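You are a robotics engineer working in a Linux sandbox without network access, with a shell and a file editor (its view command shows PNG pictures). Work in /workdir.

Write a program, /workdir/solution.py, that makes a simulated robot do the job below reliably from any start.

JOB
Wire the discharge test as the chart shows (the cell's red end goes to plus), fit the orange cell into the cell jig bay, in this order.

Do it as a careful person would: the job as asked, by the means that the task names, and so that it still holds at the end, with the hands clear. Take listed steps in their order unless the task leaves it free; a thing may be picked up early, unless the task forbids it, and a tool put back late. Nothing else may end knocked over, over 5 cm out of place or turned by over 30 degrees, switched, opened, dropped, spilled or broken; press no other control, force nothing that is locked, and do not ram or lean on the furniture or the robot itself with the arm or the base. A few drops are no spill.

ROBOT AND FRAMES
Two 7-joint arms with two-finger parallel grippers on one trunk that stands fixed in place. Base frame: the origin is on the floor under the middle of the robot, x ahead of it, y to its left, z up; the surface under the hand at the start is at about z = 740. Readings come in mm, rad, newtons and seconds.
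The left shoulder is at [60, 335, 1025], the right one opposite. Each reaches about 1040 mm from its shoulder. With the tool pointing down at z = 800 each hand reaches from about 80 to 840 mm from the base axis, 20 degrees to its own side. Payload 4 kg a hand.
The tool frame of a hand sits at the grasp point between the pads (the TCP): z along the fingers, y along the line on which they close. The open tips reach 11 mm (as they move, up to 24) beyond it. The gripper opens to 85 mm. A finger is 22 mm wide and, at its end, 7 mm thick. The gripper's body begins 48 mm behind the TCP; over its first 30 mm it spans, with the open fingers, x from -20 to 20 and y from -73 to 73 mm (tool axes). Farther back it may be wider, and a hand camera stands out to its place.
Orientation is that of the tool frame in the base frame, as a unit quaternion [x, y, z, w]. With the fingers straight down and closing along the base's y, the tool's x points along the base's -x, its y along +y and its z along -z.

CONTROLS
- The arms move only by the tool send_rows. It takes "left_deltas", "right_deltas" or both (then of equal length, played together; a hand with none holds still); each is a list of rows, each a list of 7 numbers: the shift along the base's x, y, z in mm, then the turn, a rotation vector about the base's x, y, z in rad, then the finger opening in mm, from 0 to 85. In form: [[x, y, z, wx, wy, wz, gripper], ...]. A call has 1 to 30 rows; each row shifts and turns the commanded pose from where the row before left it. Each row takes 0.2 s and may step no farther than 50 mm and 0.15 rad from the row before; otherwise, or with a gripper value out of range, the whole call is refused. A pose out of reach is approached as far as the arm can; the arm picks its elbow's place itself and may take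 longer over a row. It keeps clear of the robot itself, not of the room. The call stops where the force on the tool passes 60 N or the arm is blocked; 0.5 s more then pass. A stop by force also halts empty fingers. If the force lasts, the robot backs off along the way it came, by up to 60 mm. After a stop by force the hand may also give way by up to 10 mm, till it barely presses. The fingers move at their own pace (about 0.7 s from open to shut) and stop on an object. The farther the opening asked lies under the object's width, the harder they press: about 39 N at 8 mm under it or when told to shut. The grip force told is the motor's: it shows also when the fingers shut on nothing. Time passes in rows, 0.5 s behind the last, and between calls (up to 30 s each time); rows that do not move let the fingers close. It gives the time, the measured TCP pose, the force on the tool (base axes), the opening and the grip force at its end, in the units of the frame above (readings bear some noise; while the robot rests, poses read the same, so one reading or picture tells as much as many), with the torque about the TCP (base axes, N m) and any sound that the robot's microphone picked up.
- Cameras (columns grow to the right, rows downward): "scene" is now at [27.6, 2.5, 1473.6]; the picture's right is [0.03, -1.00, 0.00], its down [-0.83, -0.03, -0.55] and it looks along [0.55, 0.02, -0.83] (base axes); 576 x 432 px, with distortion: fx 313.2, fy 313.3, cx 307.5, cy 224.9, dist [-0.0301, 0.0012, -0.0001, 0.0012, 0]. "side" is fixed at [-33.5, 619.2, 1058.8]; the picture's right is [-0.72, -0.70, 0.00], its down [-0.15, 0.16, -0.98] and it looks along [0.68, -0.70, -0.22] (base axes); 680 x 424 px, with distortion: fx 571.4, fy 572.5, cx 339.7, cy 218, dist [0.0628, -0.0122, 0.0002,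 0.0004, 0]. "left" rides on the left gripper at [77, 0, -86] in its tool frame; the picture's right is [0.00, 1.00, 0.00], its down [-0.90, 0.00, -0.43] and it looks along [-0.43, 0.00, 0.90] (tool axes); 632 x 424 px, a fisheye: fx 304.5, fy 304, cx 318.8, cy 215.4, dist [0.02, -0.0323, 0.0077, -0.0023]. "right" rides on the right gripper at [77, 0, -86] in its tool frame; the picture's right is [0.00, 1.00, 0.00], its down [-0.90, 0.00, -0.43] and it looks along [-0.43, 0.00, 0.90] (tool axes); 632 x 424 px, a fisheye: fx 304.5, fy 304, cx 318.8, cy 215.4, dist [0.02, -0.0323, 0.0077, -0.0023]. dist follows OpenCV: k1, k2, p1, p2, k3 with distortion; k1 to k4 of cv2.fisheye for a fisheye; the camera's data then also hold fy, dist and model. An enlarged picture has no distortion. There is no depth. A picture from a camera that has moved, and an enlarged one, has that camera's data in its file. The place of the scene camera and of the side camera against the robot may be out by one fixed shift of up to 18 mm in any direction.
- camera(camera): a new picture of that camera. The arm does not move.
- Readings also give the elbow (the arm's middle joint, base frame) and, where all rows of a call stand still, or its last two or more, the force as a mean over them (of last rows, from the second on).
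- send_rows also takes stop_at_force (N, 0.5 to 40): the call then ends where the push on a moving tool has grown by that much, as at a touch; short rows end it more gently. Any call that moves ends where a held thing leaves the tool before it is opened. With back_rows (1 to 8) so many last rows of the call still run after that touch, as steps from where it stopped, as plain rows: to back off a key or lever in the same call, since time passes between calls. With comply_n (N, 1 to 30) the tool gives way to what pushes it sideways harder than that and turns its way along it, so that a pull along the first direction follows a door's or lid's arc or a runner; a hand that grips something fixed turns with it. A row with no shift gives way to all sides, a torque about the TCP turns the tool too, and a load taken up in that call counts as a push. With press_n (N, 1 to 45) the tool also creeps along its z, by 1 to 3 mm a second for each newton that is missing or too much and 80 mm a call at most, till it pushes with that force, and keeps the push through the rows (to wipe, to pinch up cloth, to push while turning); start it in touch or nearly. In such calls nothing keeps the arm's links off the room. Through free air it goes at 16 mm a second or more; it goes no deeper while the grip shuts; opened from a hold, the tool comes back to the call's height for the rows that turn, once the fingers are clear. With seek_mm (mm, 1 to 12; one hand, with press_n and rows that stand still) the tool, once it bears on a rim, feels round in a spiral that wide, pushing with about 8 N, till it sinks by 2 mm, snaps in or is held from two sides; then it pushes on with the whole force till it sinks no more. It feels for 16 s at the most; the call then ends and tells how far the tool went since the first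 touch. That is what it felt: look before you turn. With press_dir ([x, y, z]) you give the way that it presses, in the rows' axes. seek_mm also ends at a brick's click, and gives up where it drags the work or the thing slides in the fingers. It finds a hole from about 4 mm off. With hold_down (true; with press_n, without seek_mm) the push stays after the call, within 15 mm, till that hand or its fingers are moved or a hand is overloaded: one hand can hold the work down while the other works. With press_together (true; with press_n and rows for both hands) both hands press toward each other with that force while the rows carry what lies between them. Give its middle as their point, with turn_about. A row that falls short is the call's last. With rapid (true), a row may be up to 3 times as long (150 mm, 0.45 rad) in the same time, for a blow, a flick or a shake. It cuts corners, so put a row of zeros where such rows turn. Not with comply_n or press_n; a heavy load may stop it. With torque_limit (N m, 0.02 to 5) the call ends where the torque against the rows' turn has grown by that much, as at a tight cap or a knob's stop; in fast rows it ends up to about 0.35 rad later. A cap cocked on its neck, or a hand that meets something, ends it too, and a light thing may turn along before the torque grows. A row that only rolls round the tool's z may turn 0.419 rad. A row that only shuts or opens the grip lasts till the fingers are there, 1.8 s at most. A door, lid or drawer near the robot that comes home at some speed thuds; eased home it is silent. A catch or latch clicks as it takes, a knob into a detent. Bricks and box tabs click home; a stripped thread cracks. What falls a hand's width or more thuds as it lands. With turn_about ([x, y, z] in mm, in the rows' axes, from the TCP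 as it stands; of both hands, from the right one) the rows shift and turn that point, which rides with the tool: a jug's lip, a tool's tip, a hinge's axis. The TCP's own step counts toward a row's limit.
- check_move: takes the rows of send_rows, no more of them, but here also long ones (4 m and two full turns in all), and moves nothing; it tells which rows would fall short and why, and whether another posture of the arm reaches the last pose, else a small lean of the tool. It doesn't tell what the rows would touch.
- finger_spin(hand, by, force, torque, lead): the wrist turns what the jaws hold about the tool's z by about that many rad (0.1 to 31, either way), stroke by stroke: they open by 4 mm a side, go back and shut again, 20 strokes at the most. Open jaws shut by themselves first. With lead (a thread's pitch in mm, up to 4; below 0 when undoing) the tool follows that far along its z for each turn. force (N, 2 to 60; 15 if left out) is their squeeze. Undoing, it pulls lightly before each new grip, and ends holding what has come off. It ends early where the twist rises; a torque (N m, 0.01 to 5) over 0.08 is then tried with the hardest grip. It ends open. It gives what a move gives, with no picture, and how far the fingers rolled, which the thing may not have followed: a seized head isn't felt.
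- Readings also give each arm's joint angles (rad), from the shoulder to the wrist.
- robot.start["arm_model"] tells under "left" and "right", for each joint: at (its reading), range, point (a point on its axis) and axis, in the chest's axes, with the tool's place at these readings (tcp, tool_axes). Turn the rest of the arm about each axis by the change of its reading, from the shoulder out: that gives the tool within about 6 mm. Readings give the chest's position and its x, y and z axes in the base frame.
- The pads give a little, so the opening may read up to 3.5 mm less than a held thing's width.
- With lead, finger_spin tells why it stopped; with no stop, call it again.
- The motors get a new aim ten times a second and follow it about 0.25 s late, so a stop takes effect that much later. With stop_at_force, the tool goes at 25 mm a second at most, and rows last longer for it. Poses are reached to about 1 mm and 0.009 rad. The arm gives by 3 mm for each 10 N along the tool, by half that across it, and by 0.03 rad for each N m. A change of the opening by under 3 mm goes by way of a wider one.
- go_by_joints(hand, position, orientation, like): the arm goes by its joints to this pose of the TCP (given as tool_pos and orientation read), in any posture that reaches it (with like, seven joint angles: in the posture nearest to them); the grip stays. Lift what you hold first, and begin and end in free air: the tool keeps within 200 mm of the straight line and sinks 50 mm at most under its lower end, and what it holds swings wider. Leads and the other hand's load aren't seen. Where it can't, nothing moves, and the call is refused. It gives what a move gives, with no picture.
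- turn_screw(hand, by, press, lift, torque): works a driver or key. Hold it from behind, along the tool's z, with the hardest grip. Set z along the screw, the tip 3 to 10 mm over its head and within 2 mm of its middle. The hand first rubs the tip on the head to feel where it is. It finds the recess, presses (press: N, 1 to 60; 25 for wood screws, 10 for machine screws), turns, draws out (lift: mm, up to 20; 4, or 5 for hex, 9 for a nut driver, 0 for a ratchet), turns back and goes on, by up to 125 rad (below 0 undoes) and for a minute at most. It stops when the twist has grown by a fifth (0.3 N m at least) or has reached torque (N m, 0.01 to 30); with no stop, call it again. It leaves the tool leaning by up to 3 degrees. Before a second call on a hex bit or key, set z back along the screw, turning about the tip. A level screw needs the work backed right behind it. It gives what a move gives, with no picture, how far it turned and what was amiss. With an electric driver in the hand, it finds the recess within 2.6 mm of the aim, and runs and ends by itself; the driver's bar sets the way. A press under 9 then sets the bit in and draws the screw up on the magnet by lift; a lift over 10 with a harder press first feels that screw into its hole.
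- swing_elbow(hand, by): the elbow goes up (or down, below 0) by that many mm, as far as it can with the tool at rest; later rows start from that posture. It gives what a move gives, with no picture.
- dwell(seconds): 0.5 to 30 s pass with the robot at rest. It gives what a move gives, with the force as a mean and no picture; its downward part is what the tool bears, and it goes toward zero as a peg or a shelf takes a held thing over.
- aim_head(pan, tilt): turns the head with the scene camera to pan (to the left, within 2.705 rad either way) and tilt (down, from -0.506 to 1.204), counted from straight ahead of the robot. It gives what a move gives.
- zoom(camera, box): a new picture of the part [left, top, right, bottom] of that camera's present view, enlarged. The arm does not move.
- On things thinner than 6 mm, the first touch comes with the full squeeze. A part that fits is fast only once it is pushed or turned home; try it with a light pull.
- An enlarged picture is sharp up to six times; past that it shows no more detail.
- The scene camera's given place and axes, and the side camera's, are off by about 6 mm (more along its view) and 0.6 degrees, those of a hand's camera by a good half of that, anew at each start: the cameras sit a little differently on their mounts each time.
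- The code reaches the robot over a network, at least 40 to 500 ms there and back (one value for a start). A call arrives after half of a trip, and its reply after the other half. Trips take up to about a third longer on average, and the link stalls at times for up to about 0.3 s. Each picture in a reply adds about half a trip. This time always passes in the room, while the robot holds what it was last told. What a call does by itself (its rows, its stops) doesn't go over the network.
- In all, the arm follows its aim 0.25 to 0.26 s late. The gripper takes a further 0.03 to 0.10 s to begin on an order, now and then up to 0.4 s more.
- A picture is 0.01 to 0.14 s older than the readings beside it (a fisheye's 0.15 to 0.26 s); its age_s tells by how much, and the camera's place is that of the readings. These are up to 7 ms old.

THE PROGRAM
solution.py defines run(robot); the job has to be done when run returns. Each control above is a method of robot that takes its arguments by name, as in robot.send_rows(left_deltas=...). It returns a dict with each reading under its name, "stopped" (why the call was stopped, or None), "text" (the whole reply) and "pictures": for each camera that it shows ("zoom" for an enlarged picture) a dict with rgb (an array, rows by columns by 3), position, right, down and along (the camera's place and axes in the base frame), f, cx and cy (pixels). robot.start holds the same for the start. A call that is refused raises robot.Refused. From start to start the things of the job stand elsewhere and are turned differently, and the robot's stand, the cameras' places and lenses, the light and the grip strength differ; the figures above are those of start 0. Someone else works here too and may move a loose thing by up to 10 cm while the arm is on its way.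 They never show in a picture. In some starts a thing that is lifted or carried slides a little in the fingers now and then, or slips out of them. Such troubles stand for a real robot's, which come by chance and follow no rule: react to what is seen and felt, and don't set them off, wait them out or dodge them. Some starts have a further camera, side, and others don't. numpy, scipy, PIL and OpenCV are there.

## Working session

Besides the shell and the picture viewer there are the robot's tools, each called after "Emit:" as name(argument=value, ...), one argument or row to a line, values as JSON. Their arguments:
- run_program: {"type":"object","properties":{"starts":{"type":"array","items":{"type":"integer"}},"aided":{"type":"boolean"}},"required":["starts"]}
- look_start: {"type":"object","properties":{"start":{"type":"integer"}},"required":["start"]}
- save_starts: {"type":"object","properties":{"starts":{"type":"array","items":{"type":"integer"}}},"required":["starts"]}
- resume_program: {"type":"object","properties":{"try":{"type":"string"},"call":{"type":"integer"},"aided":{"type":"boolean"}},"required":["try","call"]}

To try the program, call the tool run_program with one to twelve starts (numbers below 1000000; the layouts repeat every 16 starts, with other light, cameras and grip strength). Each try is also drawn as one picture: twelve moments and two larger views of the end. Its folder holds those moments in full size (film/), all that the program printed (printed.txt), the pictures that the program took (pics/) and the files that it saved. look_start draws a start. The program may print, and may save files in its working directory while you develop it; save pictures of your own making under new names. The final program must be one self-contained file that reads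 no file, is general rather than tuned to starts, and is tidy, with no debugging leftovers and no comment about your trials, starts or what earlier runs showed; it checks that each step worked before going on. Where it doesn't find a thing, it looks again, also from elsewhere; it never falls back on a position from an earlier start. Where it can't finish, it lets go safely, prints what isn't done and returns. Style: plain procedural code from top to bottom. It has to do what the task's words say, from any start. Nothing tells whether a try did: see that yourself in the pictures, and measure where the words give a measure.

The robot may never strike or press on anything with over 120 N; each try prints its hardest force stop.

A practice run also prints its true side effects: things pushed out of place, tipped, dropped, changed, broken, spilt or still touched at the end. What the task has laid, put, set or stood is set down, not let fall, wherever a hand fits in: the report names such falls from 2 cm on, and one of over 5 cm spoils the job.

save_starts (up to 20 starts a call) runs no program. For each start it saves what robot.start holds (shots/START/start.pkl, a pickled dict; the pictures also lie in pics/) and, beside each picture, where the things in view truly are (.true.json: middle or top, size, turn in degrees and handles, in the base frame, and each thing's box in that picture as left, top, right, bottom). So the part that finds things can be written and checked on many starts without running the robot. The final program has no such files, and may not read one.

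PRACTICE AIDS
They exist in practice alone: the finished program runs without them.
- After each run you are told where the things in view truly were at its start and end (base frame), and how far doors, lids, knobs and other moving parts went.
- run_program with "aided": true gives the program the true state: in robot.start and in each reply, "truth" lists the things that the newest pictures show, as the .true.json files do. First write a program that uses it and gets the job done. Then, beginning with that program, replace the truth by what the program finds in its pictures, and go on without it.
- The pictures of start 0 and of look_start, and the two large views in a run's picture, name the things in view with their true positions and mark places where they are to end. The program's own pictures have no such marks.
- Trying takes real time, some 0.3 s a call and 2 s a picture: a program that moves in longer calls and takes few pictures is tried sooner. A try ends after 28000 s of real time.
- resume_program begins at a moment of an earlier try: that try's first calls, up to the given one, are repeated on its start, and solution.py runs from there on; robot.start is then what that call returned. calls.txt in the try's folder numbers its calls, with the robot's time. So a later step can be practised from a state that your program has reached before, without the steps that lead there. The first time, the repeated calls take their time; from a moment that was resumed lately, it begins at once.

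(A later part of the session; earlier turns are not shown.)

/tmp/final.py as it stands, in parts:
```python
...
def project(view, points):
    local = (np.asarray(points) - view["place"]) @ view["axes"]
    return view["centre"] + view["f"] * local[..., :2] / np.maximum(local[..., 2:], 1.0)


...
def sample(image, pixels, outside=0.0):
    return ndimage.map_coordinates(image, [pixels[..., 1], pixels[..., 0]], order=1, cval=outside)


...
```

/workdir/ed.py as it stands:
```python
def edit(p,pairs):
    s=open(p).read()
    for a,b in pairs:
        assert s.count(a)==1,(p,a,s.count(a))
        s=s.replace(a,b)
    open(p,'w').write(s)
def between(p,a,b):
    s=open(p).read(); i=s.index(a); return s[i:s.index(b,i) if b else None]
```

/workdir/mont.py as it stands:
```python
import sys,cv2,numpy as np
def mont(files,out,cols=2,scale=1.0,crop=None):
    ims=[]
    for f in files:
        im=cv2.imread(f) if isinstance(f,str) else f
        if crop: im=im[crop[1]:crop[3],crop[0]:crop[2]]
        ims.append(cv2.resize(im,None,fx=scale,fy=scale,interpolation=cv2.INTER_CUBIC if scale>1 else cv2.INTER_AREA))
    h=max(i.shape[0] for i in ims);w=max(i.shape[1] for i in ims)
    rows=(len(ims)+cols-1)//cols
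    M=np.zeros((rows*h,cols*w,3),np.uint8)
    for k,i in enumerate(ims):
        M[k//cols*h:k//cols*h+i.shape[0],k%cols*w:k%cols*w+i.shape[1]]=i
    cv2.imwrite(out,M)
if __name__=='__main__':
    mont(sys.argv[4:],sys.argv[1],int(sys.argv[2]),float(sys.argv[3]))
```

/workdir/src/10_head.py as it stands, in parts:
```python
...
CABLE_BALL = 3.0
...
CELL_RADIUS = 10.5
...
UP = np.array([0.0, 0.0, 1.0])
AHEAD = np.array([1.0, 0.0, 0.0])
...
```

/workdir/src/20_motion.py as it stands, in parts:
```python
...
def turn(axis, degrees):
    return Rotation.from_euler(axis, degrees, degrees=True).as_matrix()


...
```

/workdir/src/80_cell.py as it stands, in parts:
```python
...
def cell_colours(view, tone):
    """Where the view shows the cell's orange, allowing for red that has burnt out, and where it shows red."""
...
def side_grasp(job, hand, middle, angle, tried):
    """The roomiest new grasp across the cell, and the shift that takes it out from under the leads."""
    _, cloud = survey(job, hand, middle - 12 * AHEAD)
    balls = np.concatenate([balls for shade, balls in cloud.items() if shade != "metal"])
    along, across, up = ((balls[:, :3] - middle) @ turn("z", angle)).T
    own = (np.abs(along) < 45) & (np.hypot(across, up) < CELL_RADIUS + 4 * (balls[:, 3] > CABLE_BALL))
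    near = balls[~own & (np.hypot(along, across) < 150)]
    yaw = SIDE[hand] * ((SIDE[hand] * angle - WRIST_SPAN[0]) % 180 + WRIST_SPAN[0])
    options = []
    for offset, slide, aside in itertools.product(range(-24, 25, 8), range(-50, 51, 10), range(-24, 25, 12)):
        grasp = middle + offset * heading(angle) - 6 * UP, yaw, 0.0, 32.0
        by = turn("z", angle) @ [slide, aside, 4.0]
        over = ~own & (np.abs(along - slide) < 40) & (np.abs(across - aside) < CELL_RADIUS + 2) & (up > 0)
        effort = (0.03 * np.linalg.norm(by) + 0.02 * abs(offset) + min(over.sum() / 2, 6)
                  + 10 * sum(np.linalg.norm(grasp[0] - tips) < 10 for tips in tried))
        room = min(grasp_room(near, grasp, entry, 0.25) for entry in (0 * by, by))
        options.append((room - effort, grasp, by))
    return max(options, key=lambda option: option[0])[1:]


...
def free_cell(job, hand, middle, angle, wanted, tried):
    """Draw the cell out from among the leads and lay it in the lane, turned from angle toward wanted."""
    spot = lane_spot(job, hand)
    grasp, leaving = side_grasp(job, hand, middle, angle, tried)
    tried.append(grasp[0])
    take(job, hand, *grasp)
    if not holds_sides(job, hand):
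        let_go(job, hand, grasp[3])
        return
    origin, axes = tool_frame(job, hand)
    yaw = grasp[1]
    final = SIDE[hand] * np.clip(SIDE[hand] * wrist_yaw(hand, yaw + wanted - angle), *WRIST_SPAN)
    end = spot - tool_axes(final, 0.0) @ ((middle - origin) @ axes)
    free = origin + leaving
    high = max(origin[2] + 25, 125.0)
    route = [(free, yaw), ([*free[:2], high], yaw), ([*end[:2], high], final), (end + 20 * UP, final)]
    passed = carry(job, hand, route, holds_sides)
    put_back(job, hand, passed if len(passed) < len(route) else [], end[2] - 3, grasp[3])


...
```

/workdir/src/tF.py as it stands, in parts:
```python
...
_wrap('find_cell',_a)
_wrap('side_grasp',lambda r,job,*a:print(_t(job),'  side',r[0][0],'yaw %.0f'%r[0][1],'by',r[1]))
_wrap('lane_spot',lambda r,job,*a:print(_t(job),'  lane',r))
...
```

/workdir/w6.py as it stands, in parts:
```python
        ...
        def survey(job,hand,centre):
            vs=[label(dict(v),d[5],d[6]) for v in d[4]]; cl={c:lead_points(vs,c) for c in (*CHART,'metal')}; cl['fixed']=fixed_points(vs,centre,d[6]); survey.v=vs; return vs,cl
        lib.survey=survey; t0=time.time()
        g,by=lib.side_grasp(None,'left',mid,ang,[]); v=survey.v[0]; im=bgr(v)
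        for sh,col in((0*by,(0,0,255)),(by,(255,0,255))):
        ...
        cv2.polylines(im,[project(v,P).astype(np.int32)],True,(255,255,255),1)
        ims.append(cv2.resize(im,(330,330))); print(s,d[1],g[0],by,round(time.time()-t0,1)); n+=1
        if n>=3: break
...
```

```bash
cd /workdir && cat src/60_grasps.py src/70_wiring.py
```

```text
# ---------------------------------------------------------------- choosing where to take hold

def hand_gaps(balls, tips, yaw, lean, opening):
    """Each ball's distance from a hand in this pose, with all between its fingers.

    Cables give way to the hand's flanks, so they only count against the fingertips' path.
    """
    x, y, z = ((balls[:, :3] - tips) @ tool_axes(yaw, lean)).T
    height = np.where(balls[:, 3] < CABLE_BALL, 0.0, balls[:, 3] - z)
    beside, ahead, behind = (np.interp(height, HAND_SHAPE[0], row) for row in HAND_SHAPE[1:])
    beyond = np.array([np.abs(y) - opening / 2 - beside, np.maximum(-x - ahead, x - behind), z])
    distance = np.linalg.norm(np.maximum(beyond, 0), axis=0) + np.minimum(beyond.max(0), 0)
    return distance - balls[:, 3]


def grasp_room(balls, grasp, entry, softness):
    """The room that the open fingers have as they come down `entry` away from a grasp and close in.

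    A cable on the bench that they brush counts by `softness`. One that hangs must never get
    between them, where it would hook on a finger.
    """
    tips, *attitude = grasp
    thin = balls[:, 3] < CABLE_BALL
    solids, cables = balls[~thin], balls[thin]
    path = np.linspace(tips + entry, tips + entry[2] * UP, 1 + int(np.hypot(*entry[:2]) / 12))
    hard = min(hand_gaps(solids, place, *attitude).min(initial=np.inf) for place in [*path, tips])
    gaps = hand_gaps(cables, tips + entry, *attitude)
    passed_over = cables[:, 2] < tips[2] + entry[2] + 4
    gaps[passed_over] = np.minimum(gaps[passed_over], hand_gaps(cables[passed_over], tips, *attitude))
    weights = np.where(gaps > 0, 1.0, np.where(cables[:, 2] > tips[2] + 11, 1.5, softness))
    return min(hard, (gaps * weights).min(initial=2.0))


def entries(yaw, rise_behind):
    """Offsets from a grasp at which the fingers may come down, the shortest first."""
    offsets = [-behind * heading(yaw) + beside * heading(yaw + 90)
               + UP * (12 if beside else 5 * (behind != 0)) + UP * max(behind * rise_behind, 0)
               for behind in range(-20, 61, 10) for beside in (0, -12, 12, -22, 22, -32, 32)]
    return sorted(offsets, key=np.linalg.norm)


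def within_wrist(hand, yaw):
    return WRIST_SPAN[0] <= SIDE[hand] * wrist_yaw(hand, yaw) <= WRIST_SPAN[1]


def levelled(plug):
    """The plug's pose, set flat on the bench where it is that within what the pictures can tell."""
    if plug[2] < 8 and -3 < plug[4] < 4.5:
        return np.r_[plug[:2], PLUG_HALF[2], plug[3], 0.0, plug[5]]
    return plug


def surroundings(plug, colour, cloud):
    """The balls near a plug that are not its own."""
    others = []
    for shade, balls in cloud.items():
        x, y, z = ((balls[:, :3] - plug[:3]) @ plug_axes(plug)).T
        thin = balls[:, 3] < CABLE_BALL
        body = (shade in (colour, "metal")) & (np.abs(y) < 7) & (x > -80) & (x < 20) & ((z < 14) | ~thin)
        pin = (shade != "fixed") & (np.abs(y) < 4) & (x > 13) & (x < 36) & (z < 14)
        balls = balls.copy()
        balls[(z < -2) & thin, 2] = 2.0
        others.append(balls[~body & ~pin & (np.hypot(x, y) < 125)])
    return np.concatenate(others)


def way_out(plug, balls, entry):
    """The shift that brings a held plug out from under what hangs over it, and whether it does."""
    axes = plug_axes(np.r_[plug[:4], min(plug[4], 0.0), 0.0])
    shifts = [entry + (6 - min(entry[2], 6)) * UP - back * axes[:, 0] for back in range(0, 41, 10)]
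    for by in shifts:
        x, y, z = ((balls[:, :3] - plug[:3] - by * [1, 1, 0]) @ axes).T
        over = (x > 0) & (x < PIN_TIP + 2) & (np.abs(y) < 10) & (z > 1)
        if over.sum() < 3 and along_plug(plug, PIN_TIP)[0] + by[0] < -3:
            return by, True
    return shifts[2], False


def plug_grasp(hand, plug, colour, cloud):
    """The roomiest grasp of a plug's body: its score, the hand's pose, and the ways in and out."""
    best = -np.inf, None, None, None
    if not within_wrist(hand, plug[3]) or np.abs(plug[4:]).max() > 30:
        return best
    balls = surroundings(plug, colour, cloud)
    for entry in entries(plug[3], -np.tan(np.radians(plug[4]))):
        leaving, clear = way_out(plug, balls, entry)
        for opening, behind, (lean, sink) in itertools.product(
                (20.0, 17.0), (4.0, 8.0), [(PLUG_LEAN, 2.0), (PLUG_LEAN, 0.3), (17.0, 0.6)]):
            effort = (0.02 * np.linalg.norm(entry) + 0.012 * np.linalg.norm(leaving - entry)
                      + 1.5 * (not clear) + 0.15 * (20 - opening)
                      + 0.05 * (behind - 4 + lean - PLUG_LEAN) + 0.1 * (2 - sink))
            if 2.0 - effort > best[0]:
                grasp = along_plug(plug, -behind) - sink * UP, plug[3], lean + plug[4], opening
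                score = grasp_room(balls, grasp, entry, 0.25) - effort
                best = max(best, (score, grasp, entry, leaving), key=lambda option: option[0])
    return best


def cable_course(balls, end):
    """Along the cable from a plug at `end`: each point's way from it, place and heading toward it."""
    balls = balls[np.unique(np.round(balls[:, :3] / 2.5), axis=0, return_index=True)[1]]
    gaps = spatial.distance.squareform(spatial.distance.pdist(balls[:, :3] * [1, 1, 2.5]))
    first = np.linalg.norm(balls[:, :3] - end, axis=1).argmin()
    ways = sparse.csgraph.dijkstra(np.where(gaps < 20, gaps, 0), indices=first)
    course = []
    for k in np.flatnonzero((ways > 38) & (ways < 120) & (balls[:, 3] < CABLE_BALL)):
        near = (gaps[k] < 10) & (np.abs(ways - ways[k]) < 14)
        middle = balls[near, :3].mean(0)
        _, spreads, directions = np.linalg.svd(balls[near, :2] - middle[:2])
        if near.sum() >= 5 and spreads[1] < 0.25 * spreads[0]:
            toward = -directions[0] * np.sign((balls[near, :2] - middle[:2]) @ directions[0] @ ways[near])
            course.append((ways[near].mean(), middle, np.degrees(np.arctan2(toward[1], toward[0]))))
    return course


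def cable_grasp(hand, end, colour, cloud, wanted_way):
    """The roomiest pinch of the cable behind a plug.

    It gives the score, the hand's pose, the way in, the length from there to the plug, and the
    cable's heading toward the plug.
    """
    own = cloud[colour]
    foreign = np.concatenate([balls for shade, balls in cloud.items() if shade not in (colour, "metal")])
    best = -np.inf, None, None, 0.0, 0.0
    for way, place, toward in cable_course(own, end) if len(own) else []:
        beside = np.abs((own[:, :3] - place) @ heading(toward + 90)) > 4.5
        balls = np.concatenate([foreign, own[beside]])
        balls = balls[np.linalg.norm(balls[:, :2] - place[:2], axis=1) < 100]
        yaw = toward if within_wrist(hand, toward) else toward + 180
        grasp = place - UP * min(5.0, place[2] + 1.0), yaw, 0.0, 12.0
        for entry in entries(toward, 0.0)[:19]:
            effort = 0.02 * abs(way - wanted_way) + 0.03 * place[2] + 0.04 * np.linalg.norm(entry)
            if 2.0 - effort > best[0]:
                score = grasp_room(balls, grasp, entry, 1.0) - effort
                best = max(best, (score, grasp, entry, way, toward), key=lambda option: option[0])
    return best


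def clear_spot(job, hand, colour, socket, end):
    """The freest place, and a heading that the cable will keep, for a plug that now lies at `end`."""
    outward = 1 if socket == CHART[colour][0] else -1
    mate = CHART[colour][outward > 0]
    anchored = mate in job["wired"]
    best = np.array([-75.0, SOCKETS[mate][0] + 100 * outward if anchored else end[1], PLUG_HALF[2]])
    _, cloud = survey(job, hand, best - 20 * AHEAD)
    own = cloud[colour]
    balls = np.concatenate([own[(own[:, 3] > 4) & (np.linalg.norm(own[:, :3] - end, axis=1) > 25)]]
                           + [balls for shade, balls in cloud.items() if shade not in (colour, "metal")])
    options = []
    for x, y in itertools.product(range(-60, 16, 10), range(-36, 37, 6) if anchored else range(-66, 67, 6)):
        spot = best + [x, y, 0]
        yaw = -0.5 * outward * spot[0] * anchored
        along, across, _ = np.abs((balls[:, :3] - spot) @ turn("z", yaw)).T
        room = (np.hypot(np.maximum(along - 25, 0), across) - balls[:, 3]).min()
        inward = not anchored and y * outward < -20
        stale = np.linalg.norm(spot - end) < 15
        options.append((min(room, 22.0) - 0.05 * np.hypot(x, y) - 6.0 * (stale or inward), spot, yaw))
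    return max(options, key=lambda option: option[0])[1:]


# ---------------------------------------------------------------- wiring

def take(job, hand, tips, yaw, lean, opening, entry=np.zeros(3)):
    """Come down, `entry` away from the grasp, close in and shut: the width held, or 0 where barred."""
    way = tool_axes(yaw, lean)[:, 2]
    place = tips - way * np.interp(opening, *TIP_REACH)
    low = place + entry
    job["opening"][hand] = opening
    rise(job, hand, TRAVEL_Z)
    if not move(job, hand, low - way * (TRAVEL_Z - low[2]), yaw, lean):
        return 0.0
    for point in [low, place + min(entry[2], 12) * UP] if entry.any() else [place - 10 * way]:
        if not move(job, hand, point, yaw, lean, step=5.0, within=0.6, stop_at_force=GENTLE):
            return 0.0
    move(job, hand, place, yaw, lean, step=2.0, stop_at_force=GENTLE)
    if np.linalg.norm(tool_frame(job, hand)[0] - place) > 3.0:
        return 0.0
    set_grip(job, hand, max(opening - CLOSING, 0.0))
    rest(job, hand, 1)
    return grip_width(job, hand)


def let_go(job, hand, opening):
    """Open the fingers and draw them up and away."""
    set_grip(job, hand, opening)
    place, axes = tool_frame(job, hand)
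    shift(job, hand, -axes[:, 2] * max(110.0 - place[2], 20.0), step=15.0)


def set_down(job, hand, z, opening):
    """Lower what the hand holds till the tool is at z or it touches, and let go."""
    shift(job, hand, (z - tool_frame(job, hand)[0][2]) * UP, step=5.0, stop_at_force=GENTLE)
    let_go(job, hand, opening)


def carry(job, hand, route, holds):
    """Follow a route's poses till something snags or the load is lost; give the poses that were reached."""
    for done, pose in enumerate(route):
        if not move(job, hand, *pose, step=5.0, stop_at_force=8.0) or not holds(job, hand):
            return route[:done]
    return route


def put_back(job, hand, passed, z, opening):
    """Return through the poses passed and set the load down, if the hand still has it."""
    rest(job, hand)
    if loaded(job, hand):
        for pose in reversed(passed):
            move(job, hand, *pose, step=15.0)
        set_down(job, hand, z, opening)
    else:
        let_go(job, hand, opening)


def holds_plug(job, hand):
    return 10.8 < grip_width(job, hand) < 13.4


def push_home(job, hand, home):
    """Push the held plug ahead, feeling for the hole if need be; tell whether it went in."""
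    def push(force):
        move(job, hand, home + 25 * AHEAD, step=2.0, stop_at_force=force)
        return "snap" in job["reading"]["text"]

    def short():
        return home[0] - tool_frame(job, hand)[0][0]

    snapped = push(GENTLE) or push(15.0)
    if not snapped and holds_plug(job, hand) and short() > 4.0:
        press(job, hand, AHEAD, 18, rows=3, seek_mm=6)
        snapped = "snap" in job["reading"]["text"]
    if holds_plug(job, hand) and (snapped or short() < 8.0):
        snapped |= push(20.0)
    return snapped or -4.0 < short() < 1.5


def plug_in(job, hand, plug, grasp, entry, leaving, socket):
    """Carry a plug to its socket and seat it, or else put it back."""
    take(job, hand, *grasp, entry)
    if not holds_plug(job, hand):
        let_go(job, hand, grasp[3])
        return
    origin, axes = tool_frame(job, hand)
    _, yaw, lean = tool_pose(job, hand)
    level = lean - plug[4]
    home = seated_pose(socket)[:3] - tool_axes(0.0, level) @ ((plug[:3] - origin) @ axes * [1, 0, 1])
    ready = home - 30 * AHEAD
    free = origin + leaving
    route = [(free, yaw, lean), ([*free[:2], CARRY_Z], yaw, lean),
             ([min(free[0], ready[0]), free[1], CARRY_Z], yaw, lean),
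             ([*ready[:2], CARRY_Z], 0.0, level), (ready, 0.0, level)]
    passed = carry(job, hand, route, holds_plug)
    if len(passed) == len(route):
        move(job, hand, ready, 0.0, level, within=0.5)
        if push_home(job, hand, home):
            let_go(job, hand, 21.0)
            return
    put_back(job, hand, passed, origin[2], grasp[3])


def reseat(job, hand, socket, gap):
    """Push home a plug that stands out of its socket; lay it on the bench if pushing fails twice.

    From above, a plug on the bench under the socket looks much alike, so tell whether one was felt.
    """
    plug = seated_pose(socket)[:3] - gap * AHEAD
    take(job, hand, plug - 6 * AHEAD - 2 * UP, 0.0, PLUG_LEAN, 24.0)
    felt = grip_width(job, hand) > 6
    if not holds_plug(job, hand):
        let_go(job, hand, 24.0)
    elif push_home(job, hand, tool_frame(job, hand)[0] + gap * AHEAD) or socket not in job["pushed"]:
        let_go(job, hand, 21.0)
    else:
        shift(job, hand, -45 * AHEAD, step=5.0)
        set_down(job, hand, 29.0, 20.0)
    job["pushed"].add(socket)
    return felt


def move_end(job, hand, grasp, entry, way, toward, spot, facing):
    """Draw a plug out by its cable and lay it on the spot with this heading."""
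    if not 0.4 < take(job, hand, *grasp, entry) < 6.0:
        let_go(job, hand, 20.0)
        return
    yaw = SIDE[hand] * np.clip(SIDE[hand] * wrist_yaw(hand, grasp[1] - toward + facing), *WRIST_SPAN)
    free = tool_frame(job, hand)[0] + [*entry[:2], 4.0]
    high = min(way + 80.0, 130.0)
    drawn = free - 25 * heading(toward)
    end = np.r_[spot[:2], 34.0] - way * heading(facing)
    beyond = end + (10 + way / 2) * heading(facing)
    for place, turned in [(free, grasp[1]), (drawn + 40 * UP, grasp[1]), ([*drawn[:2], high], grasp[1]),
                          ([*beyond[:2], high], yaw), (end, yaw)]:
        move(job, hand, place, turned, 0.0, step=5.0, stop_at_force=GENTLE)
    set_down(job, hand, end[2], 30.0)


def work_on_end(job, hand, colour, end, socket, tries):
    """Plug a loose end in, or bring it into the clear first.

    The more tries it has had where it lies, the sooner it is moved by its cable. A lead lifted so
    with both ends loose tends to flip into a loop, so its other end gets a turn before that.
    """
    views, cloud = survey(job, hand, end - 12 * AHEAD)
    plugs = [levelled(p) for p in find_plugs(views, colour) if np.linalg.norm(p[:3] - end) < 20]
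    room, *grasp = plug_grasp(hand, plugs[0], colour, cloud) if plugs else [-np.inf]
    if room <= (-3.0, 1.0, np.inf)[tries % 3]:
        if tries == 0 and job["wired"].isdisjoint(CHART[colour]):
            return
        pinch_room, *pinch = cable_grasp(hand, plugs[0][:3] if plugs else end, colour, cloud,
                                         38 + 20 * (tries // 2))
        if pinch_room > (-np.inf if tries % 3 == 2 else min(room + 3.0, -2.0)):
            move_end(job, hand, *pinch, *clear_spot(job, hand, colour, socket, end))
            return
    if room > -np.inf:
        plug_in(job, hand, plugs[0], *grasp, socket)


def next_end(ends, sockets, tried):
    """The end to work on, its socket, and how many tries it has had where it lies.

    The end with the longer way goes first, as that draws the cable clear of the other.
    """
    choices = [(end, socket, sum(np.linalg.norm(end[:2] - place) < 15 for place in tried))
               for end, socket in zip(ends, sockets)]
    return min(choices, key=lambda c: (c[2], -abs(c[0][1] - SOCKETS[c[1]][0])))


def wire_lead(job, colour):
    """Work on a lead till both its plugs are seen seated; tell whether they were so already."""
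    nearer = "left" if SOCKETS[CHART[colour][0]][0] > 0 else "right"
    tried = []
    for attempt in range(11):
        take_over(job, nearer)
        gaps = inspect_sockets(job, nearer, colour)
        free = [socket for socket in CHART[colour] if socket not in job["wired"]]
        if not free or attempt == 10:
            return attempt == 0
        if any(reseat(job, nearer, socket, gaps[socket]) for socket in free if gaps[socket] is not None):
            continue
        ends = loose_ends(job, nearer, colour, len(free))
        if not ends:
            return False
        end, socket, tries = next_end(ends, free, tried)
        tried.append(end[:2])
        hand = nearer if abs(end[3]) < 55 else "left" if end[3] > 0 else "right"
        take_over(job, hand)
        work_on_end(job, hand, colour, end[:3], socket, tries)


def wire_all(job):
    """Go over the leads till one whole round finds nothing left to do."""
    for _ in range(4):
        if all([wire_lead(job, colour) for colour in CHART]):
            return
    if len(job["wired"]) < len(SOCKETS):
        raise Trouble("not every plug could be seated")
```

```bash
cd /workdir && cat src/40_survey.py && cat src/dev.py && cat lib.py
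```

```text
# ---------------------------------------------------------------- finding the instruments

def socket_place(name):
    return np.array([0.0, SOCKETS[name][0], SOCKET_Z])


def ring_blobs(view):
    """The middles of the dark or red ellipses that have a socket's size, and which are red."""
    rgb = cv2.GaussianBlur(view["rgb"].astype(np.float32), (0, 0), 0.8)
    kernel = np.ones((int(view["f"] * 0.14) | 1,) * 2, np.uint8)
    dark = rgb[..., 1] < 0.6 * cv2.morphologyEx(rgb[..., 1], cv2.MORPH_CLOSE, kernel)
    outlines, family = cv2.findContours(dark.astype(np.uint8), cv2.RETR_CCOMP, cv2.CHAIN_APPROX_NONE)
    middles, red = [], []
    for k, outline in enumerate(outlines):
        if family[0, k, 3] >= 0 or len(outline) < 16:
            continue
        middle, (short, long), _ = cv2.fitEllipse(outline)
        if not short > 3 or abs(cv2.contourArea(outline) / (np.pi / 4 * short * long) - 1) > 0.06:
            continue
        depth = (at_height(view, middle, SOCKET_Z) - view["place"]) @ view["axes"][:, 2]
        if not 0.7 < long * depth / view["f"] / SOCKET_RING < 1.6:
            continue
        inside = (outline[:, 0] - middle) * 0.65 + middle
        middles.append(middle)
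        red.append(np.median(sample(rgb[..., 0], inside) / (sample(rgb[..., 1], inside) + 8)) > 1.6)
    return np.array(middles).reshape(-1, 2), np.array(red, bool)


def match_sockets(view):
    """Lay the row of sockets over the picture's rings: pixels by name, and the row's frame."""
    pixels, red = ring_blobs(view)
    spots = at_height(view, pixels, SOCKET_Z)[:, :2]
    names = list(SOCKETS)
    model = np.array([SOCKETS[n][0] for n in names], float)
    same_colour = red[None] == np.array([SOCKETS[n][1] for n in names])[:, None]
    best = (0, {}, None)
    for i, j in itertools.permutations(range(len(spots)), 2):
        span = spots[i] - spots[j]
        if span[1] < abs(span[0]):
            continue
        for a, b in itertools.combinations(range(len(names)), 2):
            scale = np.linalg.norm(span) / (model[a] - model[b])
            if not (same_colour[a, i] and same_colour[b, j] and 0.9 < scale < 1.1):
                continue
            left = span / (model[a] - model[b])
            row = spots[i] + np.outer(model - model[a], left)
            gaps = np.where(same_colour, spatial.distance.cdist(row, spots), np.inf)
            score = np.maximum(1 - (gaps.min(1) / 6) ** 2, 0).sum()
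            if score > best[0]:
                seen = {n: pixels[g.argmin()] for n, g in zip(names, gaps) if g.min() < 6}
                frame = spots[i] - model[a] * left, np.degrees(np.arctan2(-left[0], left[1]))
                best = (score, seen, frame)
    return best[1:]


def find_instruments(job):
    """Set a first bench frame from a far picture of the sockets."""
    for hand in HANDS:
        mend_posture(job, hand)
    for hand, x, y, z in [("right", 230, 0, 260), ("right", 280, -120, 240), ("left", 300, 120, 240),
                          ("right", 150, 0, 280), ("left", 200, 280, 280)]:
        take_over(job, hand)
        view = look_from(job, hand, np.array([x, y, z]), 0.0, 28.0, [x + 300, y, SOCKET_Z], 360)
        seen, frame = match_sockets(view)
        if len(seen) >= 7:
            bench = np.array([*frame[0], BENCH_HEIGHT]), turn("z", frame[1])
            job["bench"] = {h: bench for h in HANDS}
            return
    raise Trouble("the instruments' sockets were not found")


def sight_fingers(job, hand):
    """A view of the shut fingers, their mark's place in the base frame, and the pixel that shows it."""
    job["opening"][hand] = 0.0
    move(job, hand, [-110.0, SIDE[hand] * 60.0, TRAVEL_Z + 20], 0.0, 0.0, still=4)
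    place, axes = tool_frame(job, hand)
    view = look(job, hand, place + axes @ (FINGER_MARK - 9 * UP), 30)
    across, along = np.meshgrid(np.arange(-120, 121) / 5, np.arange(-140, 61) / 5)
    plane = FINGER_MARK + np.stack([0 * across, across, along], -1)
    shades = np.log(sample(view["rgb"].mean(-1), project(view, place + plane @ axes.T), 100.0) + 5)
    shape = (np.abs(across) < np.where(along < -8.8, 12.0, 5.7)) & (along < 0)
    scores = cv2.matchTemplate(-shades.astype(np.float32), shape[35:-35, 35:-35].astype(np.float32),
                               cv2.TM_CCOEFF_NORMED)
    row, column = np.unravel_index(scores.argmax(), scores.shape)
    pixel = project(view, place + axes @ (FINGER_MARK + np.array([0, column - 35, row - 35]) / 5))
    origin, bench_axes = job["bench"][hand]
    return view, origin + bench_axes @ (place + axes @ FINGER_MARK), pixel


def fit_bench(sightings, fingers, bench):
    """Fit the bench frame and the camera's mount to the fingers and to sockets seen from several poses."""
    def misses(guess):
        axes = turn("z", guess[3])
        view, mark, pixel = fingers
        place, camera_axes = remount(*view["given"], guess[4:])
        parts = [guess[4:7] / 15, guess[7:] / 0.03,
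                 (project({**view, "place": place, "axes": camera_axes}, mark) - pixel) * 300 / view["f"]]
        for view, seen in sightings:
            place, camera_axes = remount(*view["given"], guess[4:])
            points = guess[:3] + np.array([socket_place(n) for n in seen]) @ axes.T
            pixels = project({**view, "place": place, "axes": camera_axes}, points)
            parts.append((pixels - np.array(list(seen.values()))).ravel())
        return np.concatenate(parts)

    yaw = np.degrees(np.arctan2(bench[1][1, 0], bench[1][0, 0]))
    fit = optimize.least_squares(misses, np.r_[bench[0], yaw, np.zeros(6)], loss="soft_l1",
                                 f_scale=0.5, x_scale=np.r_[np.ones(7), np.full(3, 0.005)])
    return (fit.x[:3], turn("z", fit.x[3])), fit.x[4:], np.percentile(np.abs(fit.fun[6:]), 80)


def bench_colour(job, hand):
    y = WORK_Y[hand]
    view = look_from(job, hand, [-110.0, y, 310.0], 0.0, 0.0, [-125, y, 0], 200)
    spots = lattice(range(-220, -20, 5), range(y - 150, y + 150, 5), [0])
    return np.array([np.nanmedian(sample(plane.astype(float), project(view, spots), np.nan))
                     for plane in view["rgb"].transpose(2, 0, 1)])


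def calibrate(job, hand):
    """Measure the bench frame for this hand, and how its camera really sits."""
    take_over(job, hand)
    target = np.array([0.0, WORK_Y[hand], SOCKET_Z])
    fingers = sight_fingers(job, hand)
    sightings = []
    for extra in (0.0, 40.0):
        for yaw, lean, slope, distance in [(-45, 25, 38, 215), (-25, 45, 28, 210), (0, 0, 55, 235),
                                           (0, 48, 24, 215), (25, 10, 48, 225), (45, 30, 35, 215)]:
            yaw *= SIDE[hand]
            way = heading(yaw) * np.cos(np.radians(slope)) - UP * np.sin(np.radians(slope))
            view = look_from(job, hand, target - way * (distance + extra), yaw, lean, target, 130)
            seen, frame = match_sockets(view)
            if len(seen) >= 4 and np.linalg.norm(frame[0]) < 30:
                sightings.append((view, seen))
        if len(sightings) >= 5:
            bench, mount, miss = fit_bench(sightings, fingers, job["bench"][hand])
            if miss < 1.5:
                job["bench"][hand], job["mount"][hand] = bench, mount
                job["tone"][hand] = bench_colour(job, hand)
                return
    raise Trouble(f"the {hand} camera could not be set against the sockets")


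def new_job(robot):
    return {"robot": robot, "reading": robot.start,
            "bench": {h: (BENCH_HEIGHT * UP, np.eye(3)) for h in HANDS},
            "mount": {h: np.zeros(6) for h in HANDS},
            "opening": {h: 85.0 for h in HANDS},
            "tone": {},
            "wired": set(), "pushed": set(), "cell fitted": False}

import pickle, builtins, time
np.set_printoptions(precision=1,suppress=True,linewidth=170)
_f=open('out.txt','w')
def print(*a,**k): builtins.print(*a,file=_f,**k); _f.flush()
def truth(job,hand,name,r=None):
    r=r or job['robot'].camera(camera='scene')
    o,A=job['bench'][hand]; by=np.degrees(np.arctan2(A[1,0],A[0,0]))
    return [(A.T@(np.array(t['centre'])-o),(t['yaw']+90-by+180)%360-180,t['tilt']) for t in r['truth'] if t['name']==name]
_fb=fit_bench
def fit_bench(s,f,b):
    r=_fb(s,f,b); print('bench',np.round(r[0][0],2).tolist(),round(np.degrees(np.arctan2(r[0][1][1,0],r[0][1][0,0])),2),'mount',r[1][:3],np.degrees(r[1][3:]),'miss %.2f'%r[2],[len(x[1]) for x in s]); return r

_send=send
def send(job,hand,steps,**o):
    r=_send(job,hand,steps,**o); t=job['reading']['text']
    ex=[l[:110] for l in t.split('\n') if (l.startswith('heard') and l.strip()!='heard: snap') or 'out of reach' in l or (l.startswith('stopped') and 'as was asked' not in l)]
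    if ex: print('      *',job['reading']['clock'],hand,tool_frame(job,hand)[0],ex)
    return r
_mp=mend_posture
def mend_posture(job,h):
    a=job['reading'][h+'_joint angles']; t=job['reading']['clock']; _mp(job,h)
    if job['reading']['clock']>t: print('posture',h,np.array(a),np.array(job['reading'][h+'_joint angles']),t,job['reading']['clock'],job['reading']['stopped'])
DATA=[]
def _slim(v): return {k:x for k,x in v.items() if k not in('depths','hidden')}
def _wrap(name,after):
    f=globals()[name]
    def g(*a,**k):
        r=f(*a,**k); after(r,*a,**k); return r
    globals()[name]=g
_last={}
def _t(job): return '%6.1f'%job['reading']['clock']
_wrap('look_down',lambda r,job,h,*a:_last.update(v=r,job=job))
def _a(r,job,h,c): print(_t(job),c,'gaps',{k:g and float(g) for k,g in r.items()}); DATA.append(('inspect',job['reading']['clock'],h,c,_slim(_last['v']),job['tone'][h]))
_wrap('inspect_sockets',_a)
def _a(r,job,h,c,n): print(_t(job),'  ends',r); DATA.append(('ends',job['reading']['clock'],h,c,_slim(_last['v']),job['tone'][h],set(job['wired'])))
_wrap('loose_ends',_a)
_wrap('survey',lambda r,job,h,c:DATA.append(('survey',job['reading']['clock'],h,c,[_slim(v) for v in r[0]],job['tone'][h],set(job['wired']))))
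_loc=lambda v,yaw:'%.0f/%.0f'%tuple((v@turn('z',yaw))[:2]*[-1,1]+0.01)
_wrap('plug_grasp',lambda r,h,p,c,cl:print('         plug',p,'room %.1f'%r[0],h[0]+('' if r[1] is None else ' o%.0f l%.0f s%s d%s'%(r[1][3],r[1][2]-p[4],_loc(r[2],p[3]),_loc(r[3],p[3])))))
_wrap('cable_grasp',lambda r,*a:print('         pinch %.1f'%r[0],r[1] and r[1][0],'way %.0f toward %.0f'%r[3:],r[1] and _loc(r[2],r[4])))
_wrap('clear_spot',lambda r,job,*a:print(_t(job),'  spot %.0f/%.0f y%.0f'%(r[0][0],r[0][1],r[1])))
_wrap('take',lambda r,job,h,tips,*a:print(_t(job),'  took',r,tool_frame(job,h)[0]+tool_frame(job,h)[1][:,2]*24.5-tips))
_wrap('push_home',lambda r,job,h,home:print(_t(job),'  pushed',r,tool_frame(job,h)[0]-home,grip_width(job,h)))
for _n in('plug_in','move_end','reseat'): _wrap(_n,lambda r,job,*a,_n=_n:print(_t(job),' ',_n))
_mv=move
def move(job,hand,place,*a,**k):
    r=_mv(job,hand,place,*a,**k)
    if not r and k.get('step',40)>2: print('        move short',_t(job),np.array(place,float),tool_frame(job,hand)[0],job['reading'][hand+'_ft_force'],grip_width(job,hand))
    return r
_send2=send
def send(job,hand,steps,**o):
    r=_send2(job,hand,steps,**o); return r
if 'run' in globals():
    _run=run
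    def run(robot):
        try: _run(robot)
        finally: pickle.dump(DATA,open('data.pkl','wb'))
_wrap('measure_cell',lambda r,job,*a:print(_t(job),'cell',r and r[:2]))
_wrap('carry_cell',lambda r,job,*a:print(_t(job),'carried',r))
_wrap('press_cell',lambda r,job,*a:print(_t(job),'pressed',r))
_wrap('plus_heading',lambda r,job,*a:print(_t(job),'plus',r))

CAP=1700
_ins=inspect_sockets
def inspect_sockets(job,*a):
    if job['reading']['clock']>CAP: raise Trouble('dev clock cap')
    return _ins(job,*a)
import glob,pickle,sys
exec(''.join(open(f).read() for f in sorted(glob.glob('/workdir/src/[0-9]*.py'))))
from mont import mont
np.set_printoptions(precision=1,suppress=True,linewidth=170)
def bgr(v): return v['rgb'][...,::-1].copy()
```

```bash
cd /workdir && cat > e1.py <<'EOF'
from ed import *
p='src/80_cell.py'
edit(p,[('''    """The roomiest new grasp across the cell, and the shift that takes it out from under the leads."""
    _, cloud = survey(job, hand, middle - 12 * AHEAD)
    balls = np.concatenate([balls for shade, balls in cloud.items() if shade != "metal"])
    along, across, up = ((balls[:, :3] - middle) @ turn("z", angle)).T
    own = (np.abs(along) < 45) & (np.hypot(across, up) < CELL_RADIUS + 4 * (balls[:, 3] > CABLE_BALL))
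    near = balls[~own & (np.hypot(along, across) < 150)]
''','''    """The roomiest new grasp across the cell, the shift out from under the leads, and whether it gets out."""
    _, cloud = survey(job, hand, middle - 12 * AHEAD)
    del cloud["metal"]
    balls = np.concatenate(list(cloud.values()))
    alike = np.concatenate([np.full(len(cloud[shade]), shade in ("red", "yellow")) for shade in cloud])
    along, across, up = ((balls[:, :3] - middle) @ turn("z", angle)).T
    own = (np.abs(along) < 45) & (np.hypot(across, up) < CELL_RADIUS + 6 * (alike | (balls[:, 3] > CABLE_BALL)))
    near = balls[~own & (np.hypot(along, across) < 150)]
'''),
('''        options.append((room - effort, grasp, by))
''','''        options.append((room - effort, grasp, by, over.sum() < 3))
'''),
('''    grasp, leaving = side_grasp(job, hand, middle, angle, tried)
''','''    grasp, leaving, clear = side_grasp(job, hand, middle, angle, tried)
'''),
('''    route = [(free, yaw), ([*free[:2], high], yaw), ([*end[:2], high], final), (end + 20 * UP, final)]
    passed''','''    route = [(free, yaw)]
    if clear:
        route += [([*free[:2], high], yaw), ([*end[:2], high], final), (end + 20 * UP, final)]
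    passed'''),
('''    """Draw the cell out from among the leads and lay it in the lane, turned from angle toward wanted."""''',
 '''    """Draw the cell from under the leads; once clear, lay it in the lane, turned from angle toward wanted."""'''),
])
s=open('w6.py').read()
s=s.replace("g,by=lib.side_grasp","g,by,cl_=lib.side_grasp").replace("g[0],by,round","g[0],by,cl_,round")
open('w6.py','w').write(s)
s=open('src/tF.py').read()
s=s.replace("'by',r[1]))","'by',r[1],r[2]))")
open('src/tF.py','w').write(s)
EOF
python3 e1.py && python3 w6.py
```

```text
2005 666.8 [-69.5 -19.9   6.5] [-1.3 11.9  4. ] True 1.0
2005 834.5 [-101.9  -33.     6.5] [-0.4 24.   4. ] True 0.8
2005 972.8 [-145.   -34.6    6.5] [-0. 24.  4.] True 0.8
3003 711.4 [-111.7  104.5    6.5] [-6.5 10.1  4. ] True 0.8
3003 835.9 [-122.8  104.1    6.5] [-0.4 24.   4. ] True 0.8
3003 885.3 [-107.   103.9    6.5] [-0.4 24.   4. ] True 0.8
4008 806.0 [-111.2  -64.4    6.5] [7.1 9.7 4. ] True 0.7
4008 917.6 [-183.4  -62.5    6.5] [ 0. 24.  4.] True 0.6
4008 1057.8 [-69.8  84.2   6.5] [41.7  1.2  4. ] True 0.8
1010 753.1 [-117.   -64.7    6.5] [-39.1  14.8   4. ] True 0.8
1010 859.1 [-158.   -69.6    6.5] [0. 0. 4.] True 0.7
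1010 968.5 [-195.7  -67.2    6.5] [0. 0. 4.] True 0.6
```

View /workdir/v/m.png

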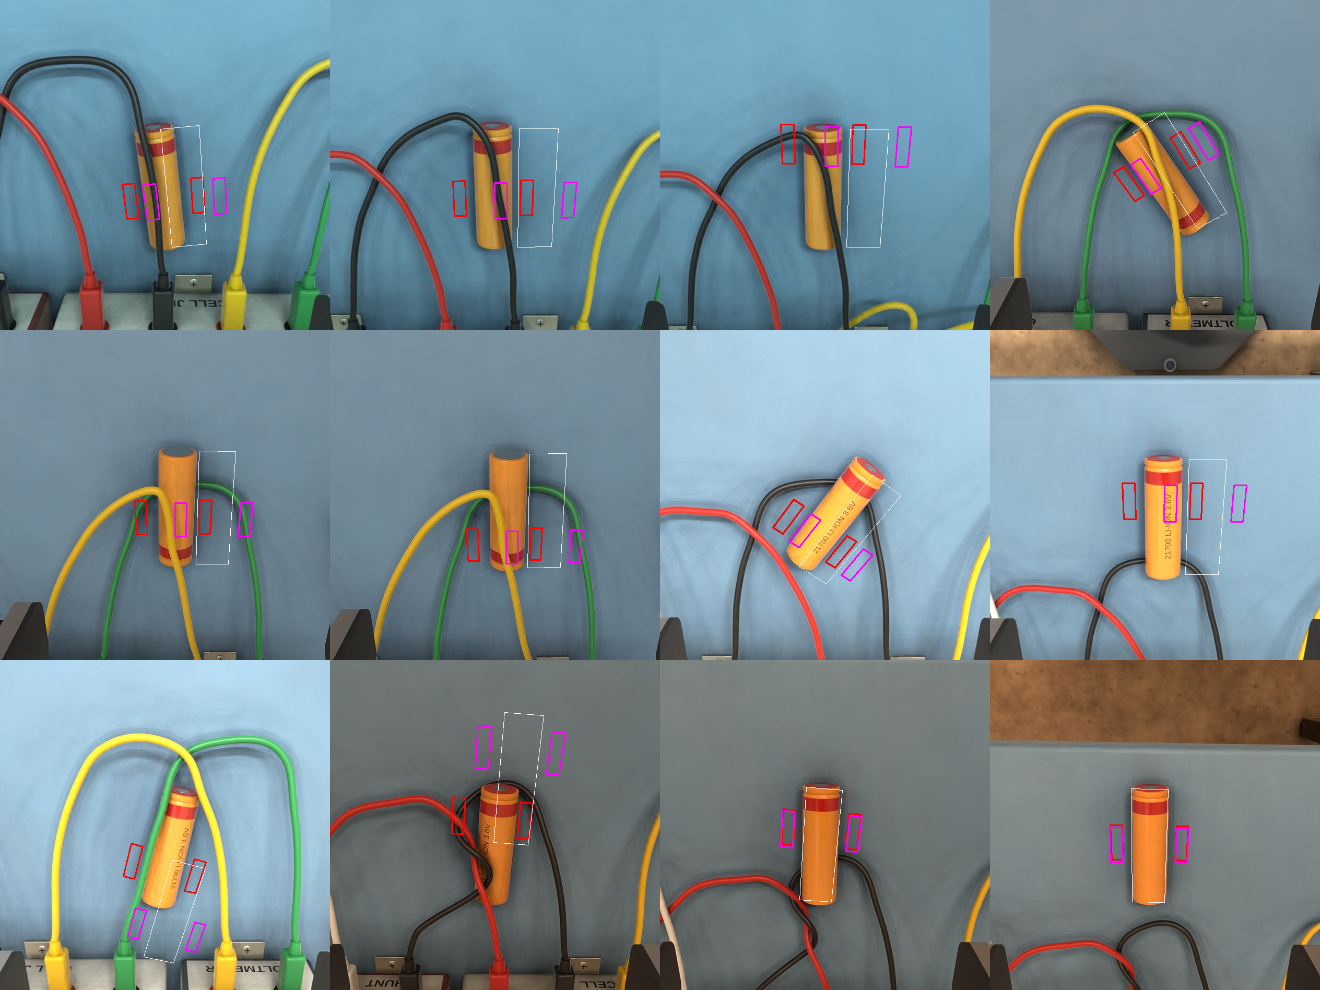

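```bash
cd /workdir && cat > e1.py <<'EOF'
from ed import *
p='src/80_cell.py'
edit(p,[('''    _, cloud = survey(job, hand, middle - 12 * AHEAD)
    del cloud["metal"]
    balls = np.concatenate(list(cloud.values()))
    alike = np.concatenate([np.full(len(cloud[shade]), shade in ("red", "yellow")) for shade in cloud])
''','''    views, cloud = survey(job, hand, middle - 12 * AHEAD)
    balls = np.concatenate([balls for shade, balls in cloud.items() if shade != "metal"])
    wrapper = np.logical_or(*cell_colours(views[0], job["tone"][hand])).astype(np.float32)
    alike = (sample(wrapper, project(views[0], balls[:, :3])) > 0.5) | (balls[:, 3] > CABLE_BALL)
'''),
('''CELL_RADIUS + 6 * (alike | (balls[:, 3] > CABLE_BALL)))''','''CELL_RADIUS + 6 * alike)'''),
('''        over = ~own & (np.abs(along - slide) < 40) & (np.abs(across - aside) < CELL_RADIUS + 2) & (up > 0)
        effort = (0.03 * np.linalg.norm(by) + 0.02 * abs(offset) + min(over.sum() / 2, 6)
''','''        caught = (np.abs(along - offset) < 12) & (np.abs(across) < CELL_RADIUS + 4)
        covering = (np.abs(along - slide) < 40) & (np.abs(across - aside) < CELL_RADIUS + 2)
        over = [np.sum(part & ~own & (up > 0)) for part in (caught, covering)]
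        effort = (0.03 * np.linalg.norm(by) + 0.02 * abs(offset) + np.minimum(over, 12).sum() / 2
'''),
('''over.sum() < 3))''','''max(over) < 3))'''),
('''range(-24, 25, 8), range(-50''','''range(-32, 33, 8), range(-50'''),
('''    if clear:
''','''    if clear or len(tried) % 4 == 0:
'''),
])
s=open('w6.py').read()
s=s.replace("side_grasp(None,","side_grasp({'tone':{'left':d[5]}},")
open('w6.py','w').write(s)
EOF
python3 e1.py && python3 w6.py
```

```text
2005 666.8 [-69.5 -19.9   6.5] [-1.3 11.9  4. ] False 1.0
2005 834.5 [-141.9  -33.7    6.5] [-0.4 24.   4. ] False 0.9
2005 972.8 [-145.   -34.6    6.5] [-0. 24.  4.] False 0.8
3003 711.4 [-118.4  100.2    6.5] [-38.2   3.8   4. ] False 0.9
3003 835.9 [-162.8  103.4    6.5] [-0.4 24.   4. ] False 0.9
3003 885.3 [-163.   102.9    6.5] [-0.4 24.   4. ] False 0.9
4008 806.0 [-111.2  -64.4    6.5] [7.1 9.7 4. ] True 0.9
4008 917.6 [-183.4  -62.5    6.5] [ 0. 24.  4.] True 0.7
4008 1057.8 [-69.8  84.2   6.5] [41.7  1.2  4. ] False 0.9
1010 753.1 [-132.9  -63.6    6.5] [-39.1  14.8   4. ] True 0.9
1010 859.1 [-158.   -69.6    6.5] [0. 0. 4.] True 0.8
1010 968.5 [-195.7  -67.2    6.5] [0. 0. 4.] True 0.7
```

View /workdir/v/m.png

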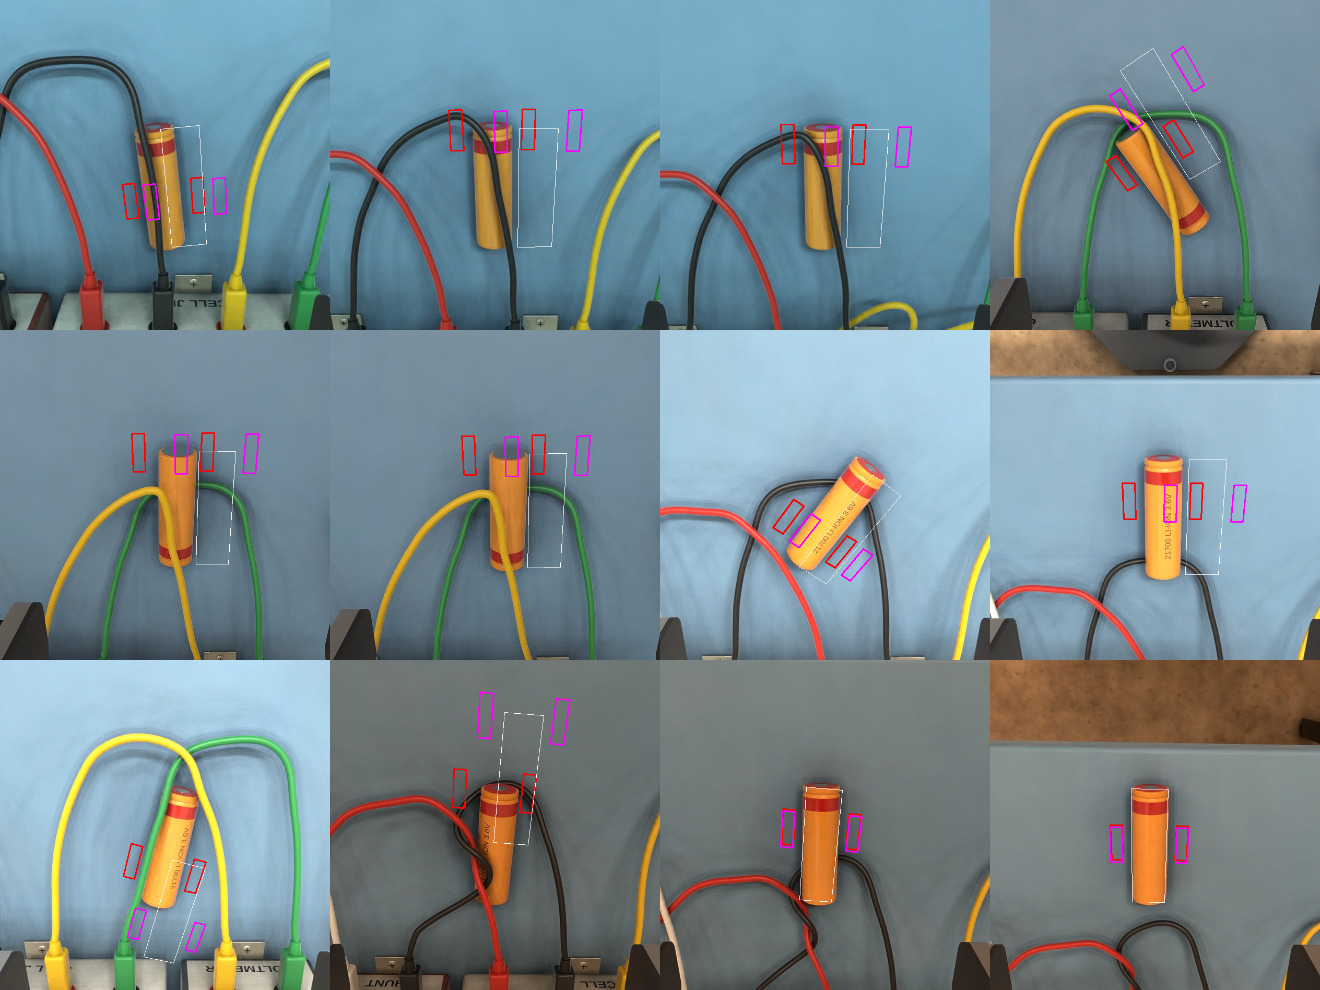

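```bash
cd /workdir && cat src/[0-9]*.py > /tmp/final.py && python3 chk.py /tmp/final.py | grep -v "unused local"; cp /tmp/final.py solution.py && cp /tmp/final.py /tmp/final_b.py && python3 -m py_compile solution.py && awk 'length>115' solution.py; wc -l solution.py
```

```text
unused globals set()
long lines []
1394 solution.py
```

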